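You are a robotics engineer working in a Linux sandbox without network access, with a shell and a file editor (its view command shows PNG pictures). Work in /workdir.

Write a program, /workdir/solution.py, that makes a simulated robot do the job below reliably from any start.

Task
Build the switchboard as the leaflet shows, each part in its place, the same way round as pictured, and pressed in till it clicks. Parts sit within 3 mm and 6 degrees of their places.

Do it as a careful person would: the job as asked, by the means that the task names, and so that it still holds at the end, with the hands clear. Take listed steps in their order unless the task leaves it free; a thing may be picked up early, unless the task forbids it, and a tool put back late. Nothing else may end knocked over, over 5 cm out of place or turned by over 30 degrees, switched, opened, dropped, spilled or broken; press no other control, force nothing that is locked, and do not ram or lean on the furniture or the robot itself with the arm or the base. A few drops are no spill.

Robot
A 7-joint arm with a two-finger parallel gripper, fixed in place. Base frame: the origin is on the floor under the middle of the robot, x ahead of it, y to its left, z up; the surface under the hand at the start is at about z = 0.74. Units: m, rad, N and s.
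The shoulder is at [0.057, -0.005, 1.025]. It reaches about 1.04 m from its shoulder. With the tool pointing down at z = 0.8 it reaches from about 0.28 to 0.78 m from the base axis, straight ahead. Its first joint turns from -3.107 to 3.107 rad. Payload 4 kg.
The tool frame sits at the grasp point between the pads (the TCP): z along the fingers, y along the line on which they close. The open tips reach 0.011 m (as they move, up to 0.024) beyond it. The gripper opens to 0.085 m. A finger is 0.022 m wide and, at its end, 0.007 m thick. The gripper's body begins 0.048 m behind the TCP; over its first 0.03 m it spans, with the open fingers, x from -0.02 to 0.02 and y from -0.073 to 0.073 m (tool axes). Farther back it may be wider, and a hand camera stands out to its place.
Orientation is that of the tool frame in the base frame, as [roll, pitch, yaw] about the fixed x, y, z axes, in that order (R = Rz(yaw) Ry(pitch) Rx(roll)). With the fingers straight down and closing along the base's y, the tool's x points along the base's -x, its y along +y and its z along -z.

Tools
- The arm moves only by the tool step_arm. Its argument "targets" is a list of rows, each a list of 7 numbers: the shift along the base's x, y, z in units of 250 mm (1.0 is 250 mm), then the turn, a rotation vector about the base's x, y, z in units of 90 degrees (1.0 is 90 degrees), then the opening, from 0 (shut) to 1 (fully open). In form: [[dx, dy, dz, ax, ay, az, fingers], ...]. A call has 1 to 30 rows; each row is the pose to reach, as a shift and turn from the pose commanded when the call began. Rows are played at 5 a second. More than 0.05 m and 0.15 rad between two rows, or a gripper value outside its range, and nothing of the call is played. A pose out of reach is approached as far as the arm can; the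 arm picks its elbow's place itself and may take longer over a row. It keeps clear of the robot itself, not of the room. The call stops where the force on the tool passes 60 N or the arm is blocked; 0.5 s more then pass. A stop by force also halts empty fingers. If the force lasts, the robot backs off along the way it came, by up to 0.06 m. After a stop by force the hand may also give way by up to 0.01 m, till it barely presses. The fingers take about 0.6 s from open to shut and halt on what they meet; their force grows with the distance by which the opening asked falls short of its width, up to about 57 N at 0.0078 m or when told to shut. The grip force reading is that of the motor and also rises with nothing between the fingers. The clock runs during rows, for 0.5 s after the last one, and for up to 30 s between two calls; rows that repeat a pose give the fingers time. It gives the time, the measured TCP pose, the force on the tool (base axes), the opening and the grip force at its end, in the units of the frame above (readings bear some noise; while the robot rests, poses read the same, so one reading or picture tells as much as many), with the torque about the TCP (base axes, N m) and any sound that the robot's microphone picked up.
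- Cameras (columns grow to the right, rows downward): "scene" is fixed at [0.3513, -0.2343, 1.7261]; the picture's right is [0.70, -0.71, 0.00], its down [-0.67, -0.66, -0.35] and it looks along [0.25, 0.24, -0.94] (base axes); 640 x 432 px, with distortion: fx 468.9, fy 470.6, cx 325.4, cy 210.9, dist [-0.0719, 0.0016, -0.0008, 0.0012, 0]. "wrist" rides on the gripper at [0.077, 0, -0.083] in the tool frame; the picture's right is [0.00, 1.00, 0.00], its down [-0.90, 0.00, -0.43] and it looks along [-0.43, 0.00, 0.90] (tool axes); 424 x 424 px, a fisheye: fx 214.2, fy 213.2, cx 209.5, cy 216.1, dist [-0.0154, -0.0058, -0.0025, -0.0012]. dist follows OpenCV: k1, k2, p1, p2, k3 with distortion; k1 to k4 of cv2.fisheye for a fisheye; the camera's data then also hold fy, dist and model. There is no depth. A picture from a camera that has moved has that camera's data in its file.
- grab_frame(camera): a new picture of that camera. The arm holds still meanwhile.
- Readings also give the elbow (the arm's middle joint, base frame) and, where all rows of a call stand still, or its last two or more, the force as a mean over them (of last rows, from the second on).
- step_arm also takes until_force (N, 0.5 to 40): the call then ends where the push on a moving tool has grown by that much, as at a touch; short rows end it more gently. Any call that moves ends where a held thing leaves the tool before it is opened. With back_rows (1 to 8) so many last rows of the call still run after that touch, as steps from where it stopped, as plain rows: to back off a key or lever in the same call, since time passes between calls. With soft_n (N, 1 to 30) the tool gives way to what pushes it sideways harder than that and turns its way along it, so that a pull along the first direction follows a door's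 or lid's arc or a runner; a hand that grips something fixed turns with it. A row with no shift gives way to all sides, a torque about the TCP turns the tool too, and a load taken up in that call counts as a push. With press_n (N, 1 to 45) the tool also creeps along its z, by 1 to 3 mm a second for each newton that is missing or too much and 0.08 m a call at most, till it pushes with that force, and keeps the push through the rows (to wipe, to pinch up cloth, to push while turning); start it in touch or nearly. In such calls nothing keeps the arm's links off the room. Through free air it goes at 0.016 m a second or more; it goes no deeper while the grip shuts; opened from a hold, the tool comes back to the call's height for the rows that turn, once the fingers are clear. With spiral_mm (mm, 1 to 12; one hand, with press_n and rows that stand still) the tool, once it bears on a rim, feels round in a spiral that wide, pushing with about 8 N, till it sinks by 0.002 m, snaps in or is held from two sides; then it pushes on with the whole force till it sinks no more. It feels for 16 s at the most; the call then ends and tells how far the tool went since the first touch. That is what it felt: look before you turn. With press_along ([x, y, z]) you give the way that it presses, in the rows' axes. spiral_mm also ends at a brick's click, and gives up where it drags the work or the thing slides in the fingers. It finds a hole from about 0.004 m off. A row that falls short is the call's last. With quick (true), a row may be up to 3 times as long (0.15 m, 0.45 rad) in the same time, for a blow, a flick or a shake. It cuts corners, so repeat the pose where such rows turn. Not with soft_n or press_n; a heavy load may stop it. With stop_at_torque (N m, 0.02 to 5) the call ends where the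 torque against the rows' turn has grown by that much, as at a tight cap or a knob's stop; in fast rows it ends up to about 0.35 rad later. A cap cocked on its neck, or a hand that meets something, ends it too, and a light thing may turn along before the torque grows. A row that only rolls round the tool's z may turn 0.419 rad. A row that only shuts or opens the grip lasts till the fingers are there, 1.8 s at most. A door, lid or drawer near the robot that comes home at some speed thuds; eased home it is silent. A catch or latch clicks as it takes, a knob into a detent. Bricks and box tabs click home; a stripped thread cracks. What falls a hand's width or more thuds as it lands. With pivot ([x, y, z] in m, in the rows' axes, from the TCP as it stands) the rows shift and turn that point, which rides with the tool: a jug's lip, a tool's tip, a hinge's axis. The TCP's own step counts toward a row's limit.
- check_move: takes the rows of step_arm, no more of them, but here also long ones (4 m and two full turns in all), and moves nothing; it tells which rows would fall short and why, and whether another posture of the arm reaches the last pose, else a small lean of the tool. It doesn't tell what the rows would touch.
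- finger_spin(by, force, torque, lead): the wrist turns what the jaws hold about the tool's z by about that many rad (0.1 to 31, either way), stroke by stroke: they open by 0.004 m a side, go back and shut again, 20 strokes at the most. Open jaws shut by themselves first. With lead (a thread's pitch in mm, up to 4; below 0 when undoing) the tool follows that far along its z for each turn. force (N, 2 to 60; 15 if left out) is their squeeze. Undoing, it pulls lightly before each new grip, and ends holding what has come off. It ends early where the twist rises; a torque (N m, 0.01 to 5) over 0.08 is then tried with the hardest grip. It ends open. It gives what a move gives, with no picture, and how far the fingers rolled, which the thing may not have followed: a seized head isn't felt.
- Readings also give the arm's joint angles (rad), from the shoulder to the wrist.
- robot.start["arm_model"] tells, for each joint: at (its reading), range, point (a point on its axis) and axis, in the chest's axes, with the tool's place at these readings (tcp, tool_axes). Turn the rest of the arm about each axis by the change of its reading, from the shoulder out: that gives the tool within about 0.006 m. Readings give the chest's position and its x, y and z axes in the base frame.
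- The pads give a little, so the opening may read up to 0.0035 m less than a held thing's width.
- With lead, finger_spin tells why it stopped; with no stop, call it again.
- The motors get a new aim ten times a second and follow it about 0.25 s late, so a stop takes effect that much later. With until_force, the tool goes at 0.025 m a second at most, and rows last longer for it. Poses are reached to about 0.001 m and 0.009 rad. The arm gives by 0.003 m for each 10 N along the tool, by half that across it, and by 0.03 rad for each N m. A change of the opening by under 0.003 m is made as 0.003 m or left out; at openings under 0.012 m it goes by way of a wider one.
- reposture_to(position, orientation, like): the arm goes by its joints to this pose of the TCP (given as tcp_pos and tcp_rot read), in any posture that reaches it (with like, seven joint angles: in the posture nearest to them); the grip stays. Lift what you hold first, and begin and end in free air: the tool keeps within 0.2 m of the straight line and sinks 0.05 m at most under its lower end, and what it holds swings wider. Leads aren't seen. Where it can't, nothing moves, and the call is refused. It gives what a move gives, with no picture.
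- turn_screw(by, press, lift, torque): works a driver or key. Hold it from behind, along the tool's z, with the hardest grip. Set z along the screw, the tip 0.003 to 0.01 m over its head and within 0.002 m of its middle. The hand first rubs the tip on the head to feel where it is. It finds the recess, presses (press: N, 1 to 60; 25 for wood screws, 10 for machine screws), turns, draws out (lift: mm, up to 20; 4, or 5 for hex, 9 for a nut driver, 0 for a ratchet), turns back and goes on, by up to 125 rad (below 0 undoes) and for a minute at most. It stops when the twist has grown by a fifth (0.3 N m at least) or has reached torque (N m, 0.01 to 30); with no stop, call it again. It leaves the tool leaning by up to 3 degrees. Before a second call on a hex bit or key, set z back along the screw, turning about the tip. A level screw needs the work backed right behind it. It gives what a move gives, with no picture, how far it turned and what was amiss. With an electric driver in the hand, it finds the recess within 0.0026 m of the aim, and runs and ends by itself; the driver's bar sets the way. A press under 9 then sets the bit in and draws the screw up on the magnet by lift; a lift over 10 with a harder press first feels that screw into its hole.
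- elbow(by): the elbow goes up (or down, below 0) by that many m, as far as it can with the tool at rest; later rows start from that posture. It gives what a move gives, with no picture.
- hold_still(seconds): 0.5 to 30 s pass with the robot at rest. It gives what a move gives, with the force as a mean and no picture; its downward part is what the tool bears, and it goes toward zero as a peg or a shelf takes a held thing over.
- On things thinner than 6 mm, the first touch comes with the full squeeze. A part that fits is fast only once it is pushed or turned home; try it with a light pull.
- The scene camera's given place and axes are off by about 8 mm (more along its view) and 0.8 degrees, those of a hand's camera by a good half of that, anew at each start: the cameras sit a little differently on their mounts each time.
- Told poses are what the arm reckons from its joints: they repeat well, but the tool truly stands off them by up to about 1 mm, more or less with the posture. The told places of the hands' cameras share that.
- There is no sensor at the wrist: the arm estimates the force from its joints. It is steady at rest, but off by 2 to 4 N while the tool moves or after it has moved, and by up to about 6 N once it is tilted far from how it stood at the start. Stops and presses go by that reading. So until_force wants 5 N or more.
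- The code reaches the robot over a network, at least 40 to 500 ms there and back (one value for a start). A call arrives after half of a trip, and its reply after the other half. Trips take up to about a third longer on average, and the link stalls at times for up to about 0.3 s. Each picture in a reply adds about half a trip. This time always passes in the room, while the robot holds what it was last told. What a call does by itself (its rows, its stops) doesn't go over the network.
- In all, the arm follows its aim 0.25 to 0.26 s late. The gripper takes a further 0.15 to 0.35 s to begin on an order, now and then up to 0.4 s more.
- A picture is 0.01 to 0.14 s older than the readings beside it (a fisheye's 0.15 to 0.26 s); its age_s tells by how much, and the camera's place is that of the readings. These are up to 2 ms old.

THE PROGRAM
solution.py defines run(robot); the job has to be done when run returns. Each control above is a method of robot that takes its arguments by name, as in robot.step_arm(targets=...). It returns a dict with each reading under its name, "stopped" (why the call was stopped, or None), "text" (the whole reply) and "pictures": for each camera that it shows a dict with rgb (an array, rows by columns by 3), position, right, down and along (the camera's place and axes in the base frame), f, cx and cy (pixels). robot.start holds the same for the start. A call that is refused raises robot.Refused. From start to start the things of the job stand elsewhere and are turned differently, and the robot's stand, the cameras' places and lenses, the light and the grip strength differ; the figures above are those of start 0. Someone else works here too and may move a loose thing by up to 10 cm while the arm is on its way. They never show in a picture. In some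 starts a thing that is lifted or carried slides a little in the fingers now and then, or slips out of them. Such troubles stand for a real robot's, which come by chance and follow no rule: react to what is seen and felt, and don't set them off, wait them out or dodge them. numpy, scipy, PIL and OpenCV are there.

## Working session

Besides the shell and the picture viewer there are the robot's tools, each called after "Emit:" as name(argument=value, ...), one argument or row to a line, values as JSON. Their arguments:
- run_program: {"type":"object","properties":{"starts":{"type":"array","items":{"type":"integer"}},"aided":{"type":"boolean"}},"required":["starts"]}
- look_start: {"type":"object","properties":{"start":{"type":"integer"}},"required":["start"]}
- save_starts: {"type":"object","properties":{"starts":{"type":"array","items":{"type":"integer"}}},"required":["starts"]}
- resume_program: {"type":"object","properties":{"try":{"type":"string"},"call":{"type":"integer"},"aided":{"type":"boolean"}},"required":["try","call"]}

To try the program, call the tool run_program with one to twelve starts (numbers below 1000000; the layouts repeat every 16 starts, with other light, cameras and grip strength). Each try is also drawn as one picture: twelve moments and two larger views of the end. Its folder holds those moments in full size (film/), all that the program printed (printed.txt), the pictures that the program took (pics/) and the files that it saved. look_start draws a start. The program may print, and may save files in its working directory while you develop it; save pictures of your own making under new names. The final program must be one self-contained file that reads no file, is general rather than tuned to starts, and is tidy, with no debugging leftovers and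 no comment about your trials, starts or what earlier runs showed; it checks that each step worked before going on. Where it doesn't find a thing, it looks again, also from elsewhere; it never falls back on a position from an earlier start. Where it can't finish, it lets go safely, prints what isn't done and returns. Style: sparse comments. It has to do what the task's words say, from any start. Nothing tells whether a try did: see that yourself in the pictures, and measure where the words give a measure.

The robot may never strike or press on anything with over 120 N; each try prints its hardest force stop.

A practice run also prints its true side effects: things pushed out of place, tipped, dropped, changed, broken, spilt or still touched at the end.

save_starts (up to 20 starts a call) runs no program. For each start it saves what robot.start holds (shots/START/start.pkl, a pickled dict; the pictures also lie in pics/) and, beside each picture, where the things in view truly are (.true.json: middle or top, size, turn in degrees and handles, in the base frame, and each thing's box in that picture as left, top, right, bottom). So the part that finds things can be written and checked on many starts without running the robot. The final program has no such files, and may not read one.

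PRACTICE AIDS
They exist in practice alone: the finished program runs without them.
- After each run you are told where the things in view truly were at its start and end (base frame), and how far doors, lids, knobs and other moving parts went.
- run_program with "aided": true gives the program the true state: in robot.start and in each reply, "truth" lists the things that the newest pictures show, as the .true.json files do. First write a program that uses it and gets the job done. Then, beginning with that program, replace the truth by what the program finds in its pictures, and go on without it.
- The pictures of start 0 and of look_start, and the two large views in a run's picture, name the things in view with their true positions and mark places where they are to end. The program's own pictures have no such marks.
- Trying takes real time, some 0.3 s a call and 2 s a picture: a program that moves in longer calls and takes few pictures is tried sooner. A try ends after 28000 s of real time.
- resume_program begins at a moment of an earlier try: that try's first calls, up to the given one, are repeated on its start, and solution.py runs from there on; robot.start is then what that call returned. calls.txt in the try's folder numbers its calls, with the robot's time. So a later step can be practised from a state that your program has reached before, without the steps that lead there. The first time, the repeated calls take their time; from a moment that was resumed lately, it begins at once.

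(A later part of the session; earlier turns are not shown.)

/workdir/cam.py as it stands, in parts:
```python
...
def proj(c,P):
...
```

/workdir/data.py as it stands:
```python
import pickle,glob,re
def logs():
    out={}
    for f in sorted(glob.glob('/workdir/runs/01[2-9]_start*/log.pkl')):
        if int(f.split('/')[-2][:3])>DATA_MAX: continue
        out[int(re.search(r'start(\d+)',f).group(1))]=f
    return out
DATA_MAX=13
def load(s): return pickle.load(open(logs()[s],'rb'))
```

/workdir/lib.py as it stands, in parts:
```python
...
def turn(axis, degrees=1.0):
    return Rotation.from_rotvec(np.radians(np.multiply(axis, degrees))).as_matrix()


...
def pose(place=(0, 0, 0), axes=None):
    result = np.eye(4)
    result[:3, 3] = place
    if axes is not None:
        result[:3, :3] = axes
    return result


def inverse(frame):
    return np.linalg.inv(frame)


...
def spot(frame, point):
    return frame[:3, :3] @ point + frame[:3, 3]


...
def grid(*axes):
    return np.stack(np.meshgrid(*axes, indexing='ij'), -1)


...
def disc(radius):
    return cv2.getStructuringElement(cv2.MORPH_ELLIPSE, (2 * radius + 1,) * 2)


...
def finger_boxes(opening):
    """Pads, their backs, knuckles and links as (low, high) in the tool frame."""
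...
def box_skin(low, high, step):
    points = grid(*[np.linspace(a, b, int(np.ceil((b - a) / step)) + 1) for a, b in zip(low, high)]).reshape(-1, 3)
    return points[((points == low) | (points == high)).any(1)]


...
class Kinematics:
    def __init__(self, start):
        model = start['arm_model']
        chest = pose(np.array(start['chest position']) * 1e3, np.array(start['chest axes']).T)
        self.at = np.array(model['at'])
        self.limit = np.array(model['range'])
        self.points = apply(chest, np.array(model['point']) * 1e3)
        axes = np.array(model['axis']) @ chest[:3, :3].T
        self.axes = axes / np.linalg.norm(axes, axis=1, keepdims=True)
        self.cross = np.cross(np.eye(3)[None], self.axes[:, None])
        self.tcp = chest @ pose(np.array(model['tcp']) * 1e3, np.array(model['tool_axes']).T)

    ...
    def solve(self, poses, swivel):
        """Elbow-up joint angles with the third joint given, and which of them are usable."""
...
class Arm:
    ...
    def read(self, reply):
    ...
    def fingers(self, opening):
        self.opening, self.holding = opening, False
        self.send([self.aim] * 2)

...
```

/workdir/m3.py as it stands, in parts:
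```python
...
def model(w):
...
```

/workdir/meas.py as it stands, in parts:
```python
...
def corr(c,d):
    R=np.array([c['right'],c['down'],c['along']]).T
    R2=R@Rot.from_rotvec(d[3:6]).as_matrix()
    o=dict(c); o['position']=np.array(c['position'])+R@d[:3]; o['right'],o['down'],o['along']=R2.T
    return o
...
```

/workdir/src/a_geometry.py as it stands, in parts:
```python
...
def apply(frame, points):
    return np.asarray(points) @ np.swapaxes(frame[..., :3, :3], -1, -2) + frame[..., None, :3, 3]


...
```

View /workdir/v/a.png

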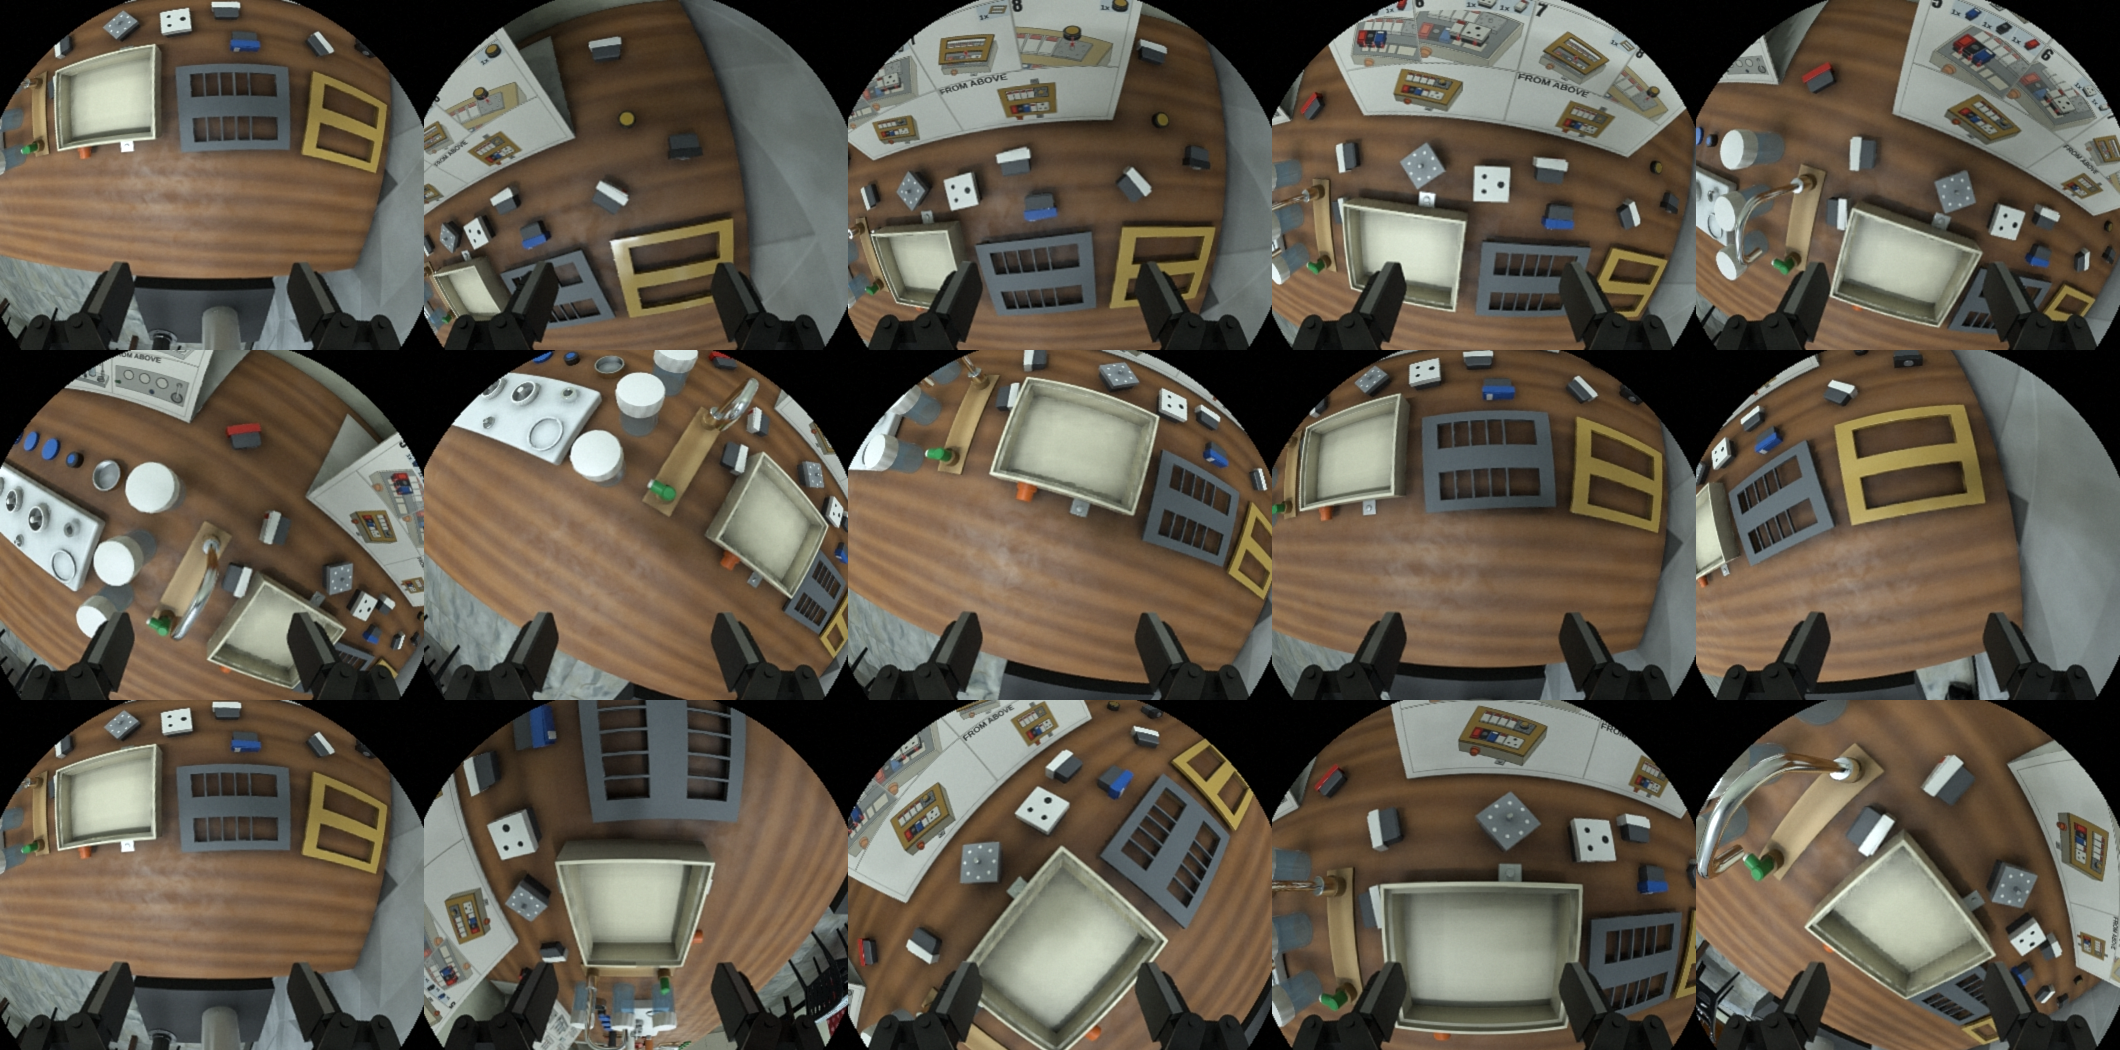

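View /workdir/start0/pics/000_scene.png

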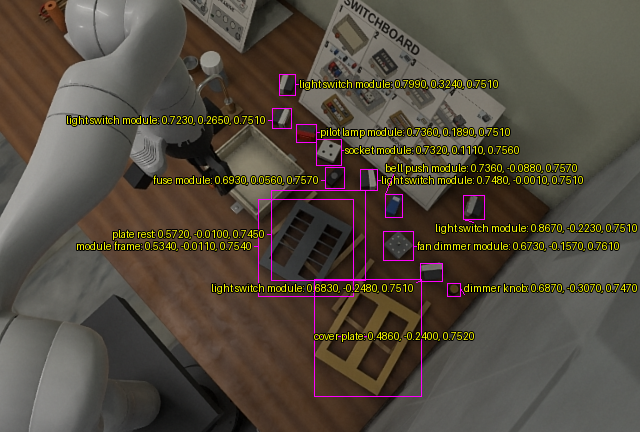

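```bash
cd /workdir && python - <<'E'
import json,glob,collections,pickle
c=collections.Counter()
for f in glob.glob('shots/*/pics/000_scene.true.json'):
    T=json.load(open(f)); T=T if isinstance(T,list) else T.get('things',T)
    for t in T:
        if t['name'] in('dimmer knob','socket module','fan dimmer module'): c[(t['name'],t['tilt'],tuple(t['foot_top_z']))]+=1
print(c)
for r in range(4,10):
    L=pickle.load(open(f'runs/00{r}_start0/log.pkl','rb'))
    print(r,[l['name'] for l in L])
E
```

```text
Counter({('fan dimmer module', 0, (0.74, 0.782)): 56, ('socket module', 0, (0.74, 0.772)): 56, ('dimmer knob', 0, (0.74, 0.755)): 56})
4 ['box', 'box', 'box', 'box', 'box', 'box', 'box', 'box', 'box', 'box', 'box', 'box', 'frame', 'frame', 'frame', 'frame', 'frame', 'frame', 'frame', 'cover', 'cover', 'cover', 'cover', 'cover', 'dimmer', 'dimmer', 'dimmer', 'dimmer', 'dimmer', 'switch', 'switch', 'switch', 'knob', 'knob', 'socket', 'socket', 'socket', 'socket', 'lamp', 'lamp', 'lamp', 'bell', 'bell', 'bell', 'finger', 'finger', 'finger', 'finger', 'finger', 'finger', 'finger', 'hand', 'hand', 'hand', 'hand', 'hand', 'hand', 'hand']
5 ['fgrip', 'fheld', 'fover', 'fdown', 'fpress', 'fin', 'fin', 'mgrip', 'mover', 'min', 'mout', 'mgrip', 'mover', 'min', 'mout', 'mgrip', 'mover', 'min', 'mout', 'mgrip', 'mover', 'min', 'mout', 'cgrip', 'cheld', 'cover', 'cdown', 'cin', 'cin', 'end', 'end']
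6 ['mgrip', 'mover', 'min', 'mout', 'mgrip', 'mover', 'min', 'mout', 'mgrip', 'mover', 'min', 'mout', 'mgrip', 'mover', 'min', 'mout', 'lying', 'lying']
7 ['pre', 'g', 'pp', 'rel', 'rel', 'pre', 'g', 'pp', 'rel', 'rel', 'cpre', 'cgrip', 'cheld', 'cover', 'cdown', 'cin', 'cin', 'kpre', 'kgrip', 'end', 'end']
8 ['find', 'kpre', 'kgrip', 'kover', 'kdown', 'kpress', 'kin', 'find', 'pre', 'g', 'pp', 'rel', 'rel', 'find', 'pre', 'g', 'pp', 'rel', 'rel', 'find']
9 ['mover', 'find', 'find', 'top', 'find', 'top', 'find', 'top', 'find']
```

```bash
cd /workdir && python - <<'E'
import pickle,numpy as np,cv2
from cam import proj
from meas import corr
d=np.array([-10.5,3.6,-2.85,-8.9,2.9,3.05])*1e-3
T=[]
def crop(l,P,h=60,f=3):
    c=corr(l['pic'],d); u=proj(c,np.array(P)[None])[0].round().astype(int)
    im=cv2.copyMakeBorder(l['pic']['rgb'],h,h,h,h,0)[u[1]:u[1]+2*h,u[0]:u[0]+2*h]
    im=cv2.resize(np.clip((im[...,::-1]/255.)**0.75*290,0,255).astype(np.uint8),None,fx=f,fy=f,interpolation=cv2.INTER_CUBIC)
    T.append(im)
for r,names in ((6,['mgrip','mover']),(7,['g']),(8,['kover','g']),(9,['mover','top'])):
    for l in pickle.load(open(f'runs/00{r}_start0/log.pkl','rb')):
        if l['name'] in names and l['cam']=='wrist':
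            from scipy.spatial.transform import Rotation as R
            s=l['state']; P=np.array(s['tcp_pos'])+R.from_euler('xyz',s['tcp_rot']).apply([0,0,0.02])
            crop(l,P)
print(len(T))
while len(T)%6: T.append(T[0]*0)
cv2.imwrite('v/a.png',np.vstack([np.hstack(T[i:i+6]) for i in range(0,len(T),6)]))
E
```

```text
17
```

View /workdir/v/a.png

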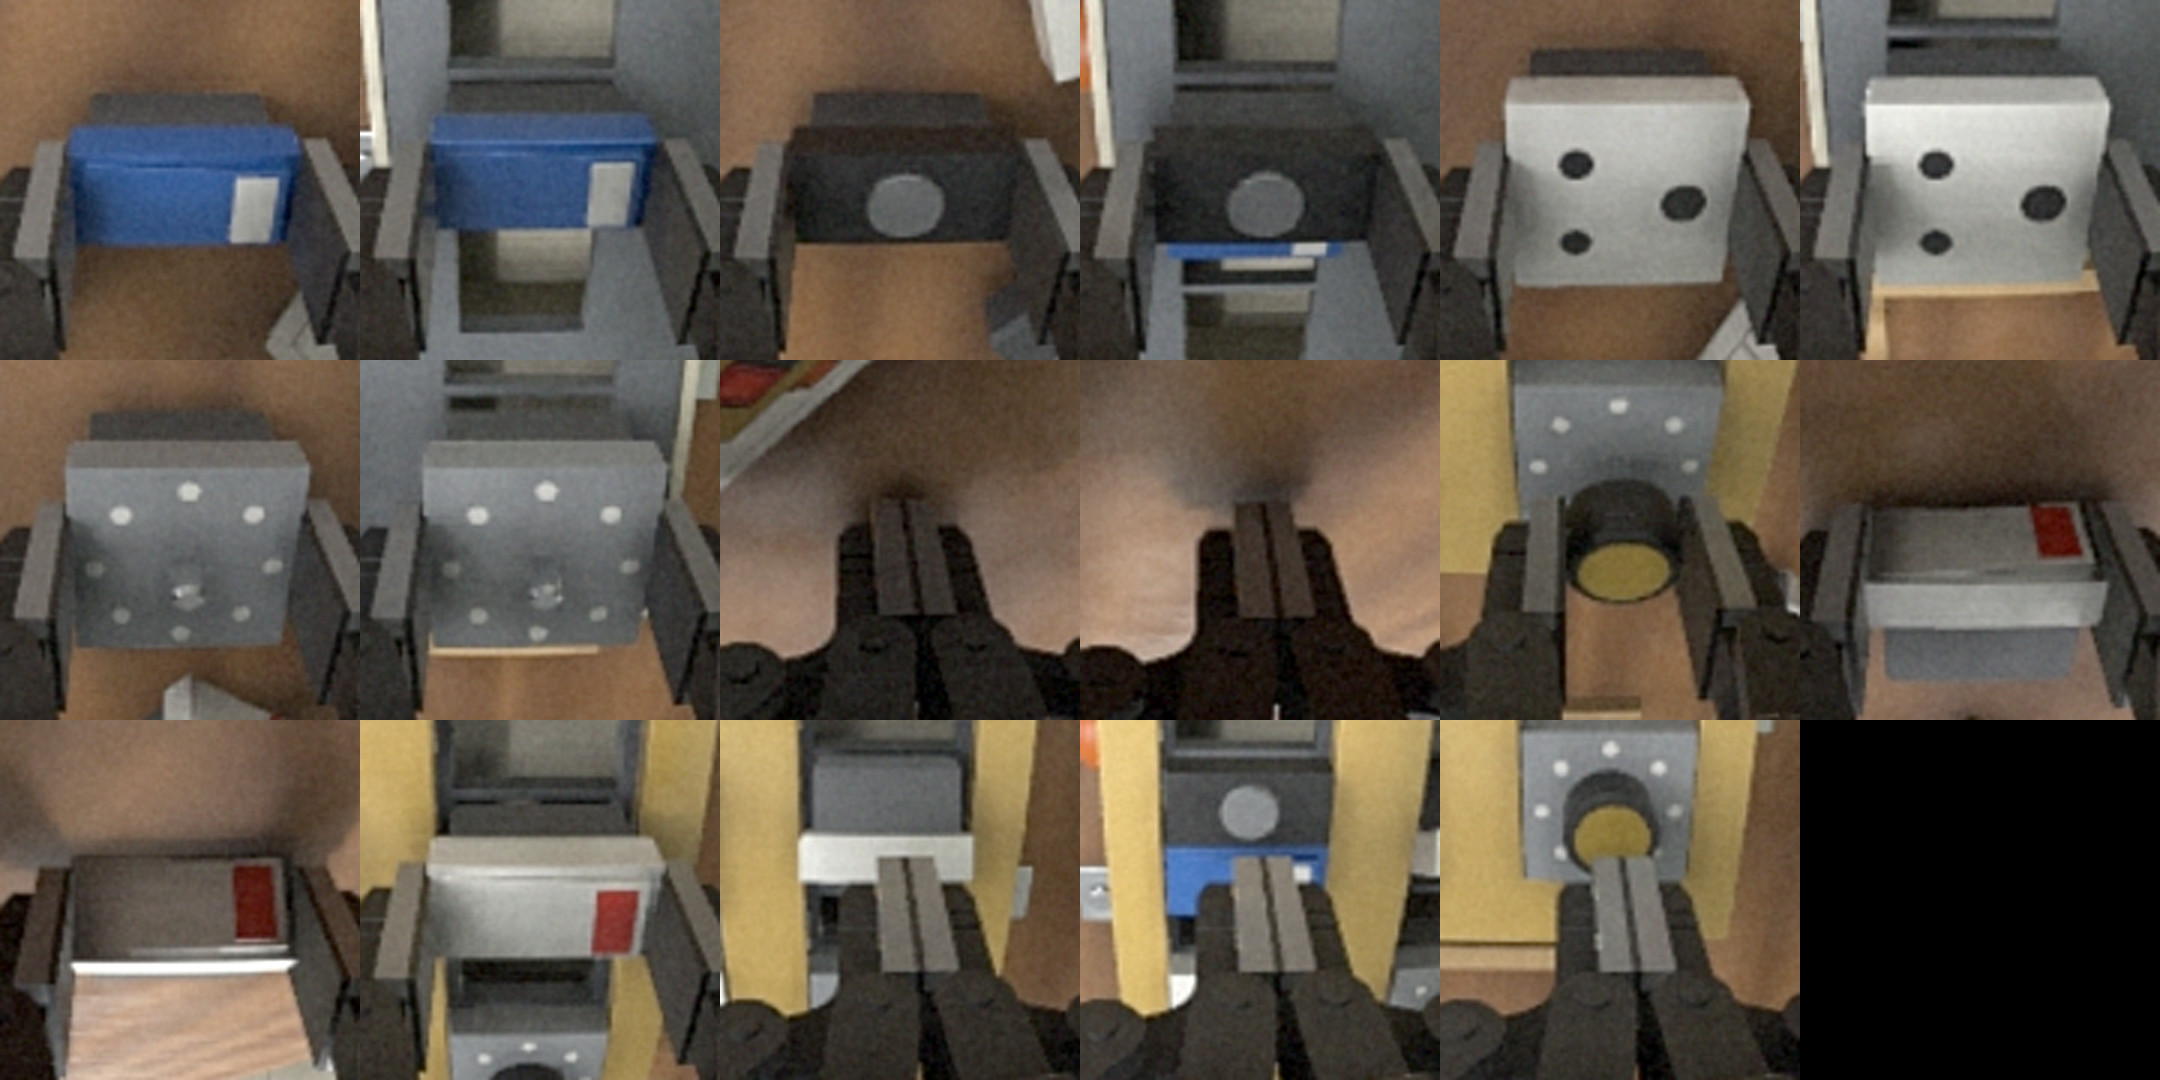

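```bash
cd /workdir && python - <<'E'
import data,numpy as np,cv2,pickle
np.set_printoptions(precision=2,suppress=True,linewidth=200)
def feat(rgb):
    l=np.log(cv2.GaussianBlur(rgb.astype(np.float32),(0,0),0.7)+8)
    return np.dstack([l.mean(2),l[...,0]-l[...,1],l[...,2]-l[...,1]])
def st(l):
    F=feat(l['pic']['rgb']); m=(F[...,1]>0.2)&(F[...,1]<0.7)&(F[...,2]<-0.08)&(F[...,2]>-0.6)&(F[...,0]>3.6)
    return np.r_[np.median(F[m],0),m.mean(),np.median(F[385:400,60:90,0]),np.log(l['pic']['rgb'][F[...,0]>2.6].mean())]
for s in data.logs():
    A=np.array([st(l) for l in data.load(s)])
    print(s,'mean',A.mean(0),'sd',A.std(0))
print(A.T)
A=np.array([st(l) for l in pickle.load(open('runs/006_start0/log.pkl','rb')) if l['cam']=='wrist']);print(A.T)
E
```

```text
16 mean [ 4.36  0.25 -0.31  0.29  4.18  4.34] sd [0.11 0.01 0.01 0.05 0.66 0.07]
27 mean [ 4.43  0.24 -0.26  0.27  4.09  4.46] sd [0.1  0.   0.01 0.04 0.69 0.09]
34 mean [ 4.23  0.22 -0.25  0.17  3.72  4.31] sd [0.09 0.   0.01 0.04 0.15 0.06]
37 mean [ 4.35  0.24 -0.31  0.27  3.89  4.35] sd [0.11 0.01 0.01 0.05 0.17 0.07]
17 mean [ 4.25  0.24 -0.29  0.28  4.19  4.27] sd [0.11 0.01 0.01 0.05 0.71 0.08]
19 mean [ 4.41  0.26 -0.27  0.32  4.23  4.41] sd [0.1  0.01 0.01 0.05 0.5  0.06]
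23 mean [ 4.34  0.25 -0.29  0.31  4.26  4.34] sd [0.1  0.01 0.01 0.04 0.6  0.07]
25 mean [ 4.43  0.29 -0.24  0.34  3.82  4.39] sd [0.1  0.01 0.02 0.05 0.11 0.07]
29 mean [ 4.26  0.22 -0.33  0.19  3.75  4.34] sd [0.09 0.   0.01 0.04 0.17 0.05]
36 mean [ 4.57  0.25 -0.25  0.31  4.35  4.55] sd [0.12 0.01 0.01 0.04 0.53 0.06]
38 mean [ 4.33  0.26 -0.25  0.34  3.98  4.32] sd [0.12 0.01 0.01 0.05 0.56 0.07]
40 mean [ 4.52  0.32 -0.33  0.36  3.68  4.5 ] sd [0.12 0.01 0.02 0.05 0.12 0.08]
42 mean [ 4.47  0.24 -0.29  0.28  4.15  4.49] sd [0.11 0.01 0.01 0.03 0.62 0.07]
44 mean [ 4.43  0.32 -0.34  0.39  4.05  4.41] sd [0.12 0.01 0.02 0.04 0.64 0.08]
47 mean [ 4.53  0.29 -0.28  0.36  3.35  4.55] sd [0.09 0.01 0.02 0.04 0.12 0.07]
[[ 4.61  4.54  4.38  4.54  4.5   4.4   4.49  4.73  4.6   4.54  4.54  4.5   4.58  4.47  4.46  4.46  4.68  4.57]
 [ 0.29  0.29  0.27  0.28  0.28  0.29  0.29  0.28  0.29  0.29  0.28  0.29  0.28  0.3   0.3   0.28  0.28  0.29]
 [-0.28 -0.28 -0.24 -0.26 -0.27 -0.28 -0.29 -0.27 -0.27 -0.28 -0.27 -0.28 -0.25 -0.3  -0.31 -0.28 -0.27 -0.29]
 [ 0.33  0.36  0.3   0.31  0.31  0.33  0.38  0.43  0.41  0.4   0.34  0.36  0.33  0.35  0.37  0.34  0.41  0.38]
 [ 3.54  3.47  3.19  3.36  3.32  3.2   3.36  3.34  3.26  3.32  3.29  3.43  3.64  3.24  3.27  3.27  3.32  3.46]
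 [ 4.58  4.51  4.46  4.64  4.62  4.5   4.6   4.67  4.49  4.48  4.43  4.47  4.58  4.57  4.59  4.47  4.63  4.53]]
[[ 4.38  4.57  4.59  4.55  4.25  4.51  4.64  4.58  4.19  4.57  4.54  4.63  4.34  4.36  4.39  4.44  4.37  4.37]
 [ 0.28  0.29  0.28  0.29  0.3   0.29  0.28  0.29  0.3   0.29  0.29  0.29  0.29  0.31  0.31  0.3   0.28  0.3 ]
 [-0.29 -0.29 -0.28 -0.29 -0.3  -0.29 -0.28 -0.29 -0.31 -0.29 -0.28 -0.29 -0.31 -0.33 -0.33 -0.32 -0.29 -0.32]
 [ 0.43  0.4   0.39  0.41  0.33  0.42  0.41  0.43  0.29  0.35  0.31  0.38  0.49  0.3   0.25  0.34  0.34  0.35]
 [ 3.63  3.58  3.59  3.28  3.54  3.48  3.64  3.38  3.55  3.6   3.54  3.44  3.53  3.54  3.6   3.34  3.82  3.82]
 [ 4.24  4.28  4.28  4.28  4.19  4.19  4.31  4.31  4.12  4.3   4.25  4.4   4.16  4.26  4.31  4.37  4.31  4.36]]
```

```bash
cd /workdir && cat > src/c_models.py <<'E'


# ---------------------------------------------------------------- the parts

# Brightness, redness and blueness relative to the table's wood, and their spreads.
PAINTS = {
    'wood': (0.0, 0.0, 0.0, 0.3, 0.06, 0.06),
    'any': (0.0, -0.25, 0.2, 0.7, 0.2, 0.25),
    'white': (0.7, -0.28, 0.26, 0.3, 0.05, 0.05),
    'grey': (0.2, -0.33, 0.33, 0.3, 0.05, 0.05),
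    'body': (-0.4, -0.3, 0.3, 0.3, 0.06, 0.06),
    'black': (-0.7, -0.3, 0.3, 0.3, 0.06, 0.06),
    'blue': (0.0, -0.8, 0.7, 0.3, 0.15, 0.15),
    'red': (-0.3, 0.8, 0.25, 0.3, 0.25, 0.1),
    'orange': (0.0, 0.5, -0.2, 0.3, 0.2, 0.2),
    'gold': (0.4, -0.15, -0.35, 0.3, 0.06, 0.12),
    'slate': (0.05, -0.37, 0.37, 0.3, 0.05, 0.05),
    'cream': (0.6, -0.28, 0.12, 0.35, 0.04, 0.06),
}
PAINT = {name: index for index, name in enumerate(PAINTS)}
DIRECTIONS = np.array([turn(Z, 137.5 * i) @ turn(Y, np.degrees(np.arccos(1 - (i + 0.5) / 60))) @ Z
                       for i in range(120)])


class Solid:
    """A convex prism of one paint."""

    def __init__(self, outline, bottom, top, paint, frame=np.eye(4)):
        self.paint = PAINT[paint]
        self.lower = apply(frame, np.c_[outline, np.full(len(outline), bottom)])
        self.up = frame[:3, 2]
        self.upper = self.lower + self.up * (top - bottom)
        self.thin = top - bottom < 0.5
        sides = np.cross(np.roll(self.lower, -1, 0) - self.lower, self.up)
        self.normals = np.vstack([sides / np.linalg.norm(sides, axis=1, keepdims=True), self.up, -self.up])
        self.offsets = (self.normals * np.vstack([self.lower, self.upper[0], self.lower[0]])).sum(1)

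    def faces(self):
        """Quadrilaterals that cover the surface, each with its normal."""
        count = len(self.lower)
        for i in range(count // 2 - 1):
            ring = [i, i + 1, count - 2 - i, count - 1 - i]
            yield self.upper[ring], self.up
            if not self.thin:
                yield self.lower[ring], -self.up
        for i in range(0 if self.thin else count):
            yield np.vstack([self.lower[[i - 1, i]], self.upper[[i, i - 1]]]), self.normals[(i - 1) % count]

    def edges(self):
        """Edges, each with the normals of its two faces."""
        count = len(self.lower)
        for i in range(count):
            side = self.normals[(i - 1) % count]
            yield self.upper[i - 1], self.upper[i], side, self.up
            if not self.thin:
                yield self.lower[i - 1], self.lower[i], side, -self.up
                yield self.lower[i], self.upper[i], side, self.normals[i]


def block(width, length, bottom, top, paint, at=(0, 0), frame=np.eye(4)):
    outline = np.array([[-1, -1], [1, -1], [1, 1], [-1, 1]]) * [width / 2, length / 2] + at
    return Solid(outline, bottom, top, paint, frame)


def peg(diameter, bottom, top, paint, at=(0, 0), frame=np.eye(4)):
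    angles = np.linspace(0, 2 * np.pi, 20 if diameter > 10 else 8, endpoint=False)
    radius = diameter / 2 / np.sqrt(np.cos(angles[1] / 2))
    return Solid(np.c_[np.cos(angles), np.sin(angles)] * radius + at, bottom, top, paint, frame)


def shares(length, step):
    count = max(1, round(length / step))
    return (np.arange(count) + 0.5) / count


class Model:
    """Samples of the surface and the edges of a set of solids."""

    def __init__(self, solids, step):
        self.solids = solids
        self.planes = np.vstack([s.normals for s in solids])
        self.offsets = np.concatenate([s.offsets for s in solids])
        self.starts = np.cumsum([0] + [len(s.offsets) for s in solids[:-1]])
        self.vertices = np.vstack([np.vstack([s.lower, s.upper]) for s in solids])
        self.low, self.high = self.vertices.min(0), self.vertices.max(0)
        self.middle = (self.low + self.high) / 2
        self.sample_surface(step)
        self.sample_edges(step * 0.4)

    def sample_surface(self, step):
        rows = []
        for solid in self.solids:
            for (a, b, c, d), normal in solid.faces():
                s, t = grid(shares(np.linalg.norm(b - a), step), shares(np.linalg.norm(d - a), step)).reshape(-1, 2, 1).swapaxes(0, 1)
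                points = (a + (b - a) * s) * (1 - t) + (d + (c - d) * s) * t
                area = np.linalg.norm(np.cross(c - a, d - b)) / 2 / len(points)
                rows.append(np.c_[points, np.tile([*normal, area, solid.paint], (len(points), 1))])
        rows = np.vstack(rows).astype(np.float32)
        rows = rows[~self.inside(rows[:, :3] + 0.1 * rows[:, 3:6]).any(1)]
        self.points, self.normals, self.areas, self.paints = rows[:, :3], rows[:, 3:6], rows[:, 6], rows[:, 7].astype(int)
        eyes = self.middle + 250 * DIRECTIONS
        self.exposed = np.array([~self.hides(self.points, eye) | (((eye - self.points) * self.normals).sum(1) < 0)
                                 for eye in eyes])

    def sample_edges(self, step):
        rows = []
        paints = np.array([s.paint for s in self.solids])
        for solid in self.solids:
            for a, b, first, second in solid.edges():
                length = np.linalg.norm(b - a)
                points = a + (b - a) * shares(length, step)[:, None]
                probes = [self.inside(points + 0.1 * way) for way in (first - second, second - first, first + second)]
                seam = (np.any(probes, 0) & (paints == solid.paint)).any(1) | (probes[0].any(1) & probes[1].any(1))
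                rows.append(np.c_[points, np.tile([*(b - a) / length, *first, *second], (len(points), 1))][~seam])
        self.edges = np.vstack(rows).reshape(-1, 4, 3)

    def inside(self, points):
        return np.maximum.reduceat(points @ self.planes.T - self.offsets, self.starts, 1) < 0

    def hides(self, points, eye):
        """Which points the solids hide from the eye."""
        slope = (eye - points) @ self.planes.T
        reach = (self.offsets - 0.1 - points @ self.planes.T) / np.where(slope == 0, 1e-9, slope)
        enter = np.maximum.reduceat(np.where(slope < 0, reach, 0), self.starts, 1)
        leave = np.minimum.reduceat(np.where(slope >= 0, reach, 1), self.starts, 1)
        return (leave > np.maximum(enter, 0)).any(1)


def module(width, paint, *details):
    return Model([block(width - 3, 37.8, 0, 20, 'body'), block(width, 44.3, 20, 32, paint), *details], 3.5)


def rocker(paint, mark):
    frame = pose((0, 0, 33.6), turn(X, 3.7))
    return block(18, 40, -3, 0, paint, frame=frame), block(13, 7, 0, 0.2, mark, (0, 14), frame)


def plate(width, length, paint, columns, inner, outer):
    """A plate with two rows of openings; columns are their limits along x."""
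    limits = np.reshape([-width / 2, *columns, width / 2], (-1, 2))
    bars = [block(b - a, outer - inner, 0, 8, paint, ((a + b) / 2, side * (inner + outer) / 2))
            for a, b in limits for side in (1, -1)]
    rims = [block(width, length / 2 - outer, 0, 8, paint, (0, side * (length / 2 + outer) / 2)) for side in (1, -1)]
    return Model([block(width, 2 * inner, 0, 8, paint), *rims, *bars], 6.0)


COLUMNS = -56.25 + 22.5 * np.arange(4)
WIDE_COLUMN, ROW = 45.0, 36.0
MODELS = {
    'box': Model([block(177, 143, 0, 3, 'cream'),
                  *[block(184, 3.5, 0, 45, 'cream', (0, side * 73.25)) for side in (1, -1)],
                  *[block(3.5, 143, 0, 45, 'cream', (side * 90.25, 0)) for side in (1, -1)]], 9.0),
    'frame': plate(175, 141, 'slate', [*np.add.outer(COLUMNS, [-9.9, 9.9]).ravel(), 23.85, 66.15], 16.5, 55.5),
    'cover': plate(184, 150, 'gold', [-68.4, 68.4], 12.9, 59.1),
    'switch': module(21.7, 'white', *rocker('white', 'red')),
    'bell push': module(21.7, 'blue', *rocker('blue', 'white')),
    'lamp': module(21.7, 'red', block(13, 30, 32, 34, 'orange')),
    'fuse': module(21.7, 'black', peg(15, 32, 34, 'grey')),
    'dimmer': module(44.3, 'grey', peg(6, 32, 42, 'grey'),
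                     *[peg(3.6, 32, 32.2, 'white', turn(Z, a)[:2, 0] * 17) for a in range(0, 360, 45)]),
    'socket': module(44.3, 'white', peg(8, 32, 32.2, 'black', (0, 11)),
                     *[peg(6, 32, 32.2, 'black', (side * 9, -9)) for side in (1, -1)]),
    'knob': Model([peg(24, 0, 14.8, 'black'), peg(19, 14.8, 15, 'gold')], 3.0),
}
E
cat > src/d_vision.py <<'E'


# ---------------------------------------------------------------- seeing

def twists(rows):
    """Poses from rows of a shift and a rotation vector in degrees."""
    rows = np.atleast_2d(rows)
    frames = np.tile(np.eye(4), (len(rows), 1, 1))
    frames[:, :3, :3], frames[:, :3, 3] = turn(rows[:, 3:]), rows[:, :3]
    return frames


class View:
    """A picture of the hand camera, sorted by paint."""

    def __init__(self, picture, opening, mount):
        self.told = pose(np.array(picture['position']) * 1e3,
                         np.array([picture['right'], picture['down'], picture['along']]).T)
        self.focal = np.array([picture['f'], picture.get('fy', picture['f'])], np.float32)
        self.centre = np.array([picture['cx'], picture['cy']], np.float32)
        self.bend = np.array([*picture['dist'][3::-1], 1], np.float32)
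        self.rgb, self.opening = picture['rgb'], opening
        self.size = np.array(self.rgb.shape[1::-1])
        self.mount(mount)
        self.sort_paints()

    def mount(self, mount):
        """Takes over the camera's place on the hand, and masks the fingers."""
        self.frame = self.told @ mount.error
        self.back = inverse(self.frame)
        lit = np.zeros(self.size[::-1], np.uint8)
        cv2.circle(lit, np.round(self.centre).astype(int), int(self.focal[0] * 1.05), 1, -1)
        from_tool = inverse(mount.told @ mount.error)
        for box in finger_boxes(self.opening):
            self.fill(lit, apply(from_tool, box_skin(*box, 12)), 0)
        self.seen = cv2.erode(lit, disc(mount.doubt), borderValue=0) > 0

    def fill(self, canvas, points, value):
        outline = cv2.convexHull(np.round(self.pixels(points)).astype(np.int32))
        cv2.fillConvexPoly(canvas, outline, value)

    def colours(self):
        logs = np.log(cv2.GaussianBlur(self.rgb.astype(np.float32), (0, 0), 0.7) + 8)
        colours = np.dstack([logs.mean(2), logs[..., 0] - logs[..., 1], logs[..., 2] - logs[..., 1]])
        sample = colours[self.seen][::7]
        wood = np.median(sample[(sample[:, 1] > 0.12) & (sample[:, 1] < 0.5) & (np.abs(sample[:, 2] + 0.3) < 0.2)], 0)
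        return colours - wood

    def sort_paints(self):
        colours = self.colours()
        table = np.array(list(PAINTS.values()), np.float32)
        self.likeness = np.array([np.clip(8 * (-3.5 * np.log1p((((colours - row[:3]) / row[3:]) ** 2).sum(2) / 4)
                                               - np.log(row[3:].prod())), -120, 120).astype(np.int8) for row in table])
        self.explain([])

    def explain(self, things):
        """Sets what each pixel would show without the thing that is looked for."""
        self.usual = np.maximum(self.likeness[PAINT['wood']], self.likeness[PAINT['any']] - 8).astype(np.int16)
        for thing in things:
            for paint, area in self.silhouettes(thing):
                np.maximum(self.usual, self.likeness[paint], out=self.usual, where=area)

    def silhouettes(self, thing):
        placed = self.back @ thing.frame
        if spot(placed, thing.model.middle)[2] < 0:
            return
        for paint in {solid.paint for solid in thing.model.solids}:
            area = np.zeros(self.size[::-1], np.uint8)
            for solid in thing.model.solids:
                if solid.paint == paint:
                    self.fill(area, apply(placed, solid.wire), 1)
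            yield paint, cv2.dilate(area, disc(1)) > 0

    def pixels(self, points):
        """Where points of the camera's frame appear."""
        radius = np.hypot(points[..., 0], points[..., 1]) + 1e-6
        angle = np.minimum(np.arctan2(radius, points[..., 2]), 1.3)
        scale = angle * np.polyval(self.bend, angle * angle) / radius
        return points[..., :2] * scale[..., None] * self.focal + self.centre

    def cells(self, points):
        """Rows and columns at which points of the camera's frame appear."""
        pixels = np.clip(self.pixels(points) + 0.5, 0, self.size - 1).astype(np.int32)
        return pixels[..., 1], pixels[..., 0]

    def evidence(self, model, placed):
        """How well the model explains its pixels at each of these poses, and how many they are."""
        placed = placed.astype(np.float32)
        eyes = -np.einsum('hab,ha->hb', placed[:, :3, :3], placed[:, :3, 3])
        points = apply(placed, model.points)
        facing = np.maximum(eyes @ model.normals.T - (model.points * model.normals).sum(1), 0)
        exposed = model.exposed[((eyes - model.middle) @ DIRECTIONS.T).argmax(1)]
        cells = self.cells(points)
        weights = facing * (exposed & self.seen[cells]) * model.areas / (points * points).sum(2) ** 1.5 * self.focal[0] ** 2
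        odds = np.clip(self.likeness[(model.paints, *cells)] - self.usual[cells], -24, 24) / 24
        return (weights * odds).sum(1), weights.sum(1)

    def match(self, model, placed, reach, others=()):
        """Pairs the model's visible edge points with the picture's edges near them."""
        eye = inverse(placed)[:3, 3]
        points, along, first, second = model.edges.swapaxes(0, 1)
        front = [((eye - points) * normal).sum(1) > 0 for normal in (first, second)]
        keep = (front[0] ^ front[1]) | (front[0] & ((first * second).sum(1) < 0.5))
        keep &= self.seen[self.cells(apply(placed, points))]
        points, along = points[keep], along[keep]
        keep = ~model.hides(points, eye)
        for other in others:
            within = inverse(other.frame) @ self.frame
            keep &= ~other.model.hides(apply(within @ placed, points), within[:3, 3])
        points, along = points[keep], along[keep]
        if not len(points):
            return points, np.zeros((0, 2)), np.zeros((0, 2)), np.zeros(0)
        pixels = self.pixels(apply(placed, points))
        along = self.pixels(apply(placed, points + 0.3 * along)) - pixels
        along /= np.linalg.norm(along, axis=1, keepdims=True) + 1e-9
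        across = along[:, ::-1] * [1, -1]
        steps = np.arange(-reach - 1.5, reach + 1.6, 0.25)
        image = np.sqrt(self.rgb.astype(np.float32) + 4)
        probes = (pixels[:, None] + across[:, None] * steps[:, None]).astype(np.float32)
        profile = sum(cv2.remap(image, probes + np.float32(k * along[:, None]), None, cv2.INTER_CUBIC) for k in (-1.3, 0, 1.3))
        slope = np.linalg.norm(ndimage.gaussian_filter1d(profile, 2.2, axis=1, order=1), axis=2) * 4 / 3
        before, middle, after = slope[:, :-2], slope[:, 1:-1], slope[:, 2:]
        offsets = steps[1:-1] + 0.125 * (before - after) / np.minimum(before - 2 * middle + after, -1e-6)
        merit = ((middle > before) & (middle >= after) & (np.abs(steps[1:-1]) <= reach)) \
            * np.minimum(middle, 1.2) * np.exp(-(steps[1:-1] / reach) ** 2)
        best = np.arange(len(points)), merit.argmax(1)
        weights = np.clip((middle[best] - 0.2) / 0.6, 0, 1) * (merit[best] > 0)
        return points, pixels + across * (offsets[best] * (weights > 0))[:, None], across, weights


def climb(score, start, steps, rounds=5):
    """Pattern search from several starting rows at once."""
    rows = np.array(start, float)
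    moves = np.diag(steps)[np.nonzero(steps)[0]]
    moves = np.vstack([moves, -moves])
    best, scale = score(rows), np.ones(len(rows))
    for _ in range(10 * rounds):
        busy = np.nonzero(scale > 0.5 ** rounds)[0]
        if not len(busy):
            break
        trials = rows[busy, None] + moves * scale[busy, None, None]
        values = score(trials.reshape(-1, rows.shape[1])).reshape(len(busy), -1)
        gains = np.maximum(values - best[busy, None], 0)
        joint = rows[busy] + (gains / (gains.max(1, keepdims=True) + 1e-9)) @ moves * scale[busy, None]
        trials, values = np.concatenate([trials, joint[:, None]], 1), np.c_[values, score(joint)]
        better = values.max(1) > best[busy]
        rows[busy[better]] = trials[np.arange(len(busy)), values.argmax(1)][better]
        best[busy[better]] = values.max(1)[better]
        scale[busy[~better]] /= 2
    return rows, best


def fit_edges(model, views, placing, start, spread, reaches, others=()):
    """Fits the row that placing turns into the model's pose in each view; also gives the share of edges met."""
    row = np.array(start, float)
    for reach in reaches:
        pairs = [view.match(model, placed, reach, others) for view, placed in zip(views, placing(row))]
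        weights = np.concatenate([pair[3] for pair in pairs])

        def misses(trial):
            return np.concatenate([((view.pixels(apply(placed, points)) - found) * across).sum(1)
                                   for view, placed, (points, found, across, _) in zip(views, placing(trial), pairs)])

        miss = misses(row)
        slope = np.array([misses(row + 0.01 * unit) - miss for unit in np.eye(len(row))]).T / 0.01
        change = np.zeros(len(row))
        for _ in range(6):
            trust = weights / (1 + ((miss + slope @ change) / max(0.4, reach / 4)) ** 2)
            stiffness = np.diag(1 / np.square(spread))
            change = -np.linalg.solve(slope.T * trust @ slope + stiffness, slope.T * trust @ miss + stiffness @ row)
        row += change
    return row, (weights * (np.abs(miss + slope @ change) < 0.8)).sum() / max(len(weights), 20)


class Mount:
    """Where the camera is told to sit on the hand, and how far off that is."""

    def __init__(self, picture, tcp):
        axes = np.array([picture['right'], picture['down'], picture['along']]).T
        self.told = inverse(tcp) @ pose(np.array(picture['position']) * 1e3, axes)
        self.error = np.eye(4)
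        self.doubt = 22


class Thing:
    def __init__(self, kind, frame):
        self.kind, self.model, self.frame = kind, MODELS[kind], frame

    @property
    def middle(self):
        return spot(self.frame, self.model.middle)
E
python - <<'E'
import re
s=open('/workdir/src/c_models.py').read()
s=s.replace("""        self.offsets = (self.normals * np.vstack([self.lower, self.upper[0], self.lower[0]])).sum(1)
""","""        self.offsets = (self.normals * np.vstack([self.lower, self.upper[0], self.lower[0]])).sum(1)
        self.wire = np.vstack([np.linspace(a, b, 2 + int(np.linalg.norm(b - a) / 25)) for a, b, _, _ in self.edges()])
""")
open('/workdir/src/c_models.py','w').write(s)
E
cat > mk.sh <<'E'
#!/bin/bash
cd /workdir; cat src/[a-z]_*.py > lib.py
E
chmod +x mk.sh; ./mk.sh
cat > t_cal.py <<'E'
from lib import *
import data,time,pickle,sys
np.set_printoptions(precision=2,suppress=True,linewidth=200)
out={}
for s in data.logs():
    t0=time.time()
    L=data.load(s); mount=Mount(L[1]['pic'],L[1]['tcp'])
    V=[View(l['pic'],l['opening'],mount) for l in L if l['tag']=='calib']+[View(L[1]['pic'],85,mount)]
    by=[t for l in L for t in l['truth'] if t['name']=='inlet elbow'][0]['centre'][1]*1e3-182
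    B=pose((575,by,740),turn(Z,-90)); M=MODELS['box']
    def placing(rows):
        rows=np.atleast_2d(rows); E=inverse(twists(rows[:,:6])); P=B@twists(rows[:,6:])
        return [E@inverse(v.told)@P for v in V]
    sc=lambda rows: sum(v.evidence(M,p)[0] for v,p in zip(V,placing(rows)))
    r,b=climb(sc,np.zeros((1,12)),[4,4,4,0,0,0,4,4,0,0,0,2],3)
    r2,q=fit_edges(M,V,lambda x:[p[0] for p in placing(x)],r[0],[6,6,6,.6,.6,.6,30,30,.5,.05,.05,5],[5,4,3,3,2,2,1.5,1.5])
    print(s,r[0][[0,1,2,6,7,11]],r2,round(q,2),round(time.time()-t0,1))
    out[s]=(twists(r2[:6])[0],B@twists(r2[6:])[0])
pickle.dump(out,open('cal.pkl','wb'))
E
time python -c "import lib"; python t_cal.py
```

```text
16 [ 6.    2.08  5.48 -1.11  1.    0.03] [ 6.08  0.94  3.96 -0.35 -0.06  0.5  -0.4  -0.27  0.44  0.01 -0.02 -0.09] 0.85 0.8
27 [-1.    1.08  7.51  1.    0.    0.  ] [-2.88 -2.41 10.25 -0.67 -0.18  0.56 -0.98 -0.42  0.61 -0.    0.02 -0.13] 0.94 0.7
34 [-1.   -2.   -3.24  0.    2.    2.  ] [-1.58 -2.18 -5.18 -0.44  0.15 -0.13 -0.13  0.04  0.34  0.01  0.01 -0.06] 0.82 0.8
37 [ 0.  -2.   2.2 -1.   2.   2. ] [-1.39  0.1  -1.41 -0.14  0.46  0.23 -0.35 -0.05 -0.3   0.03 -0.02 -0.04] 0.72 0.8
17 [0. 0. 4. 0. 0. 0.] [ 0.25 -0.07  1.9  -0.37  0.04 -0.   -0.26 -0.57  0.56 -0.   -0.03  0.24] 0.86 0.7
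19 [ 2.93 -2.   -1.68  0.    1.    0.  ] [ 0.6  -2.19 -2.81 -0.04  0.43 -0.64 -0.82  0.12  0.82  0.01 -0.03  0.1 ] 0.94 0.7
23 [3.   0.   1.62 0.   0.   0.78] [ 2.71 -1.28 -0.42 -0.32  0.06  0.43 -0.72 -0.69  0.39  0.01  0.01 -0.15] 0.82 0.7
25 [ 0.    0.   -2.    0.    0.4   0.38] [-0.24  0.01 -5.85 -0.03  0.17  0.27 -0.27 -0.47  0.08  0.02 -0.01 -0.1 ] 0.91 0.7
29 [ 3.86  5.    2.26 -0.24  0.11  0.15] [ 3.37  2.91 -1.49 -0.66  0.3   0.04 -0.    0.11  0.5  -0.   -0.02 -0.14] 0.94 0.8
36 [3.29 1.76 1.48 1.   0.25 0.5 ] [-3.62  0.68 -0.56 -0.3   1.39 -0.94 -0.21 -0.32  0.43  0.03 -0.02  1.41] 0.85 0.7
38 [ 0.   -1.   13.2   0.    0.01  0.22] [ 0.67 -1.55 11.   -0.14 -0.22  0.04 -0.23 -0.2   0.29 -0.    0.01 -0.04] 0.87 0.7
40 [ 8.    1.73  0.11 -0.79  1.18  0.64] [ 6.24  3.22 -3.07 -0.07  0.4   0.14 -0.87 -0.42  0.61  0.01 -0.01 -0.09] 0.91 0.8
42 [ 0.38 -2.   12.07  0.    0.    2.  ] [-1.06 -3.51  9.96 -0.58  0.28 -0.24 -0.58 -1.72 -0.14 -0.01 -0.03  0.06] 0.88 0.8
44 [-0.86  0.    6.    1.9   0.    0.27] [-2.24 -3.44  9.84 -0.24 -0.26 -0.17 -0.65  0.34 -0.25 -0.01  0.02 -0.03] 0.95 0.8
47 [0.   0.   0.73 1.79 0.   0.  ] [-2.26 -3.29  3.54 -0.28  0.27  0.46 -0.67  0.44  0.28  0.02  0.01 -0.15] 0.92 0.7
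real	0m1.222s
user	0m1.191s
sys	0m0.193s
```

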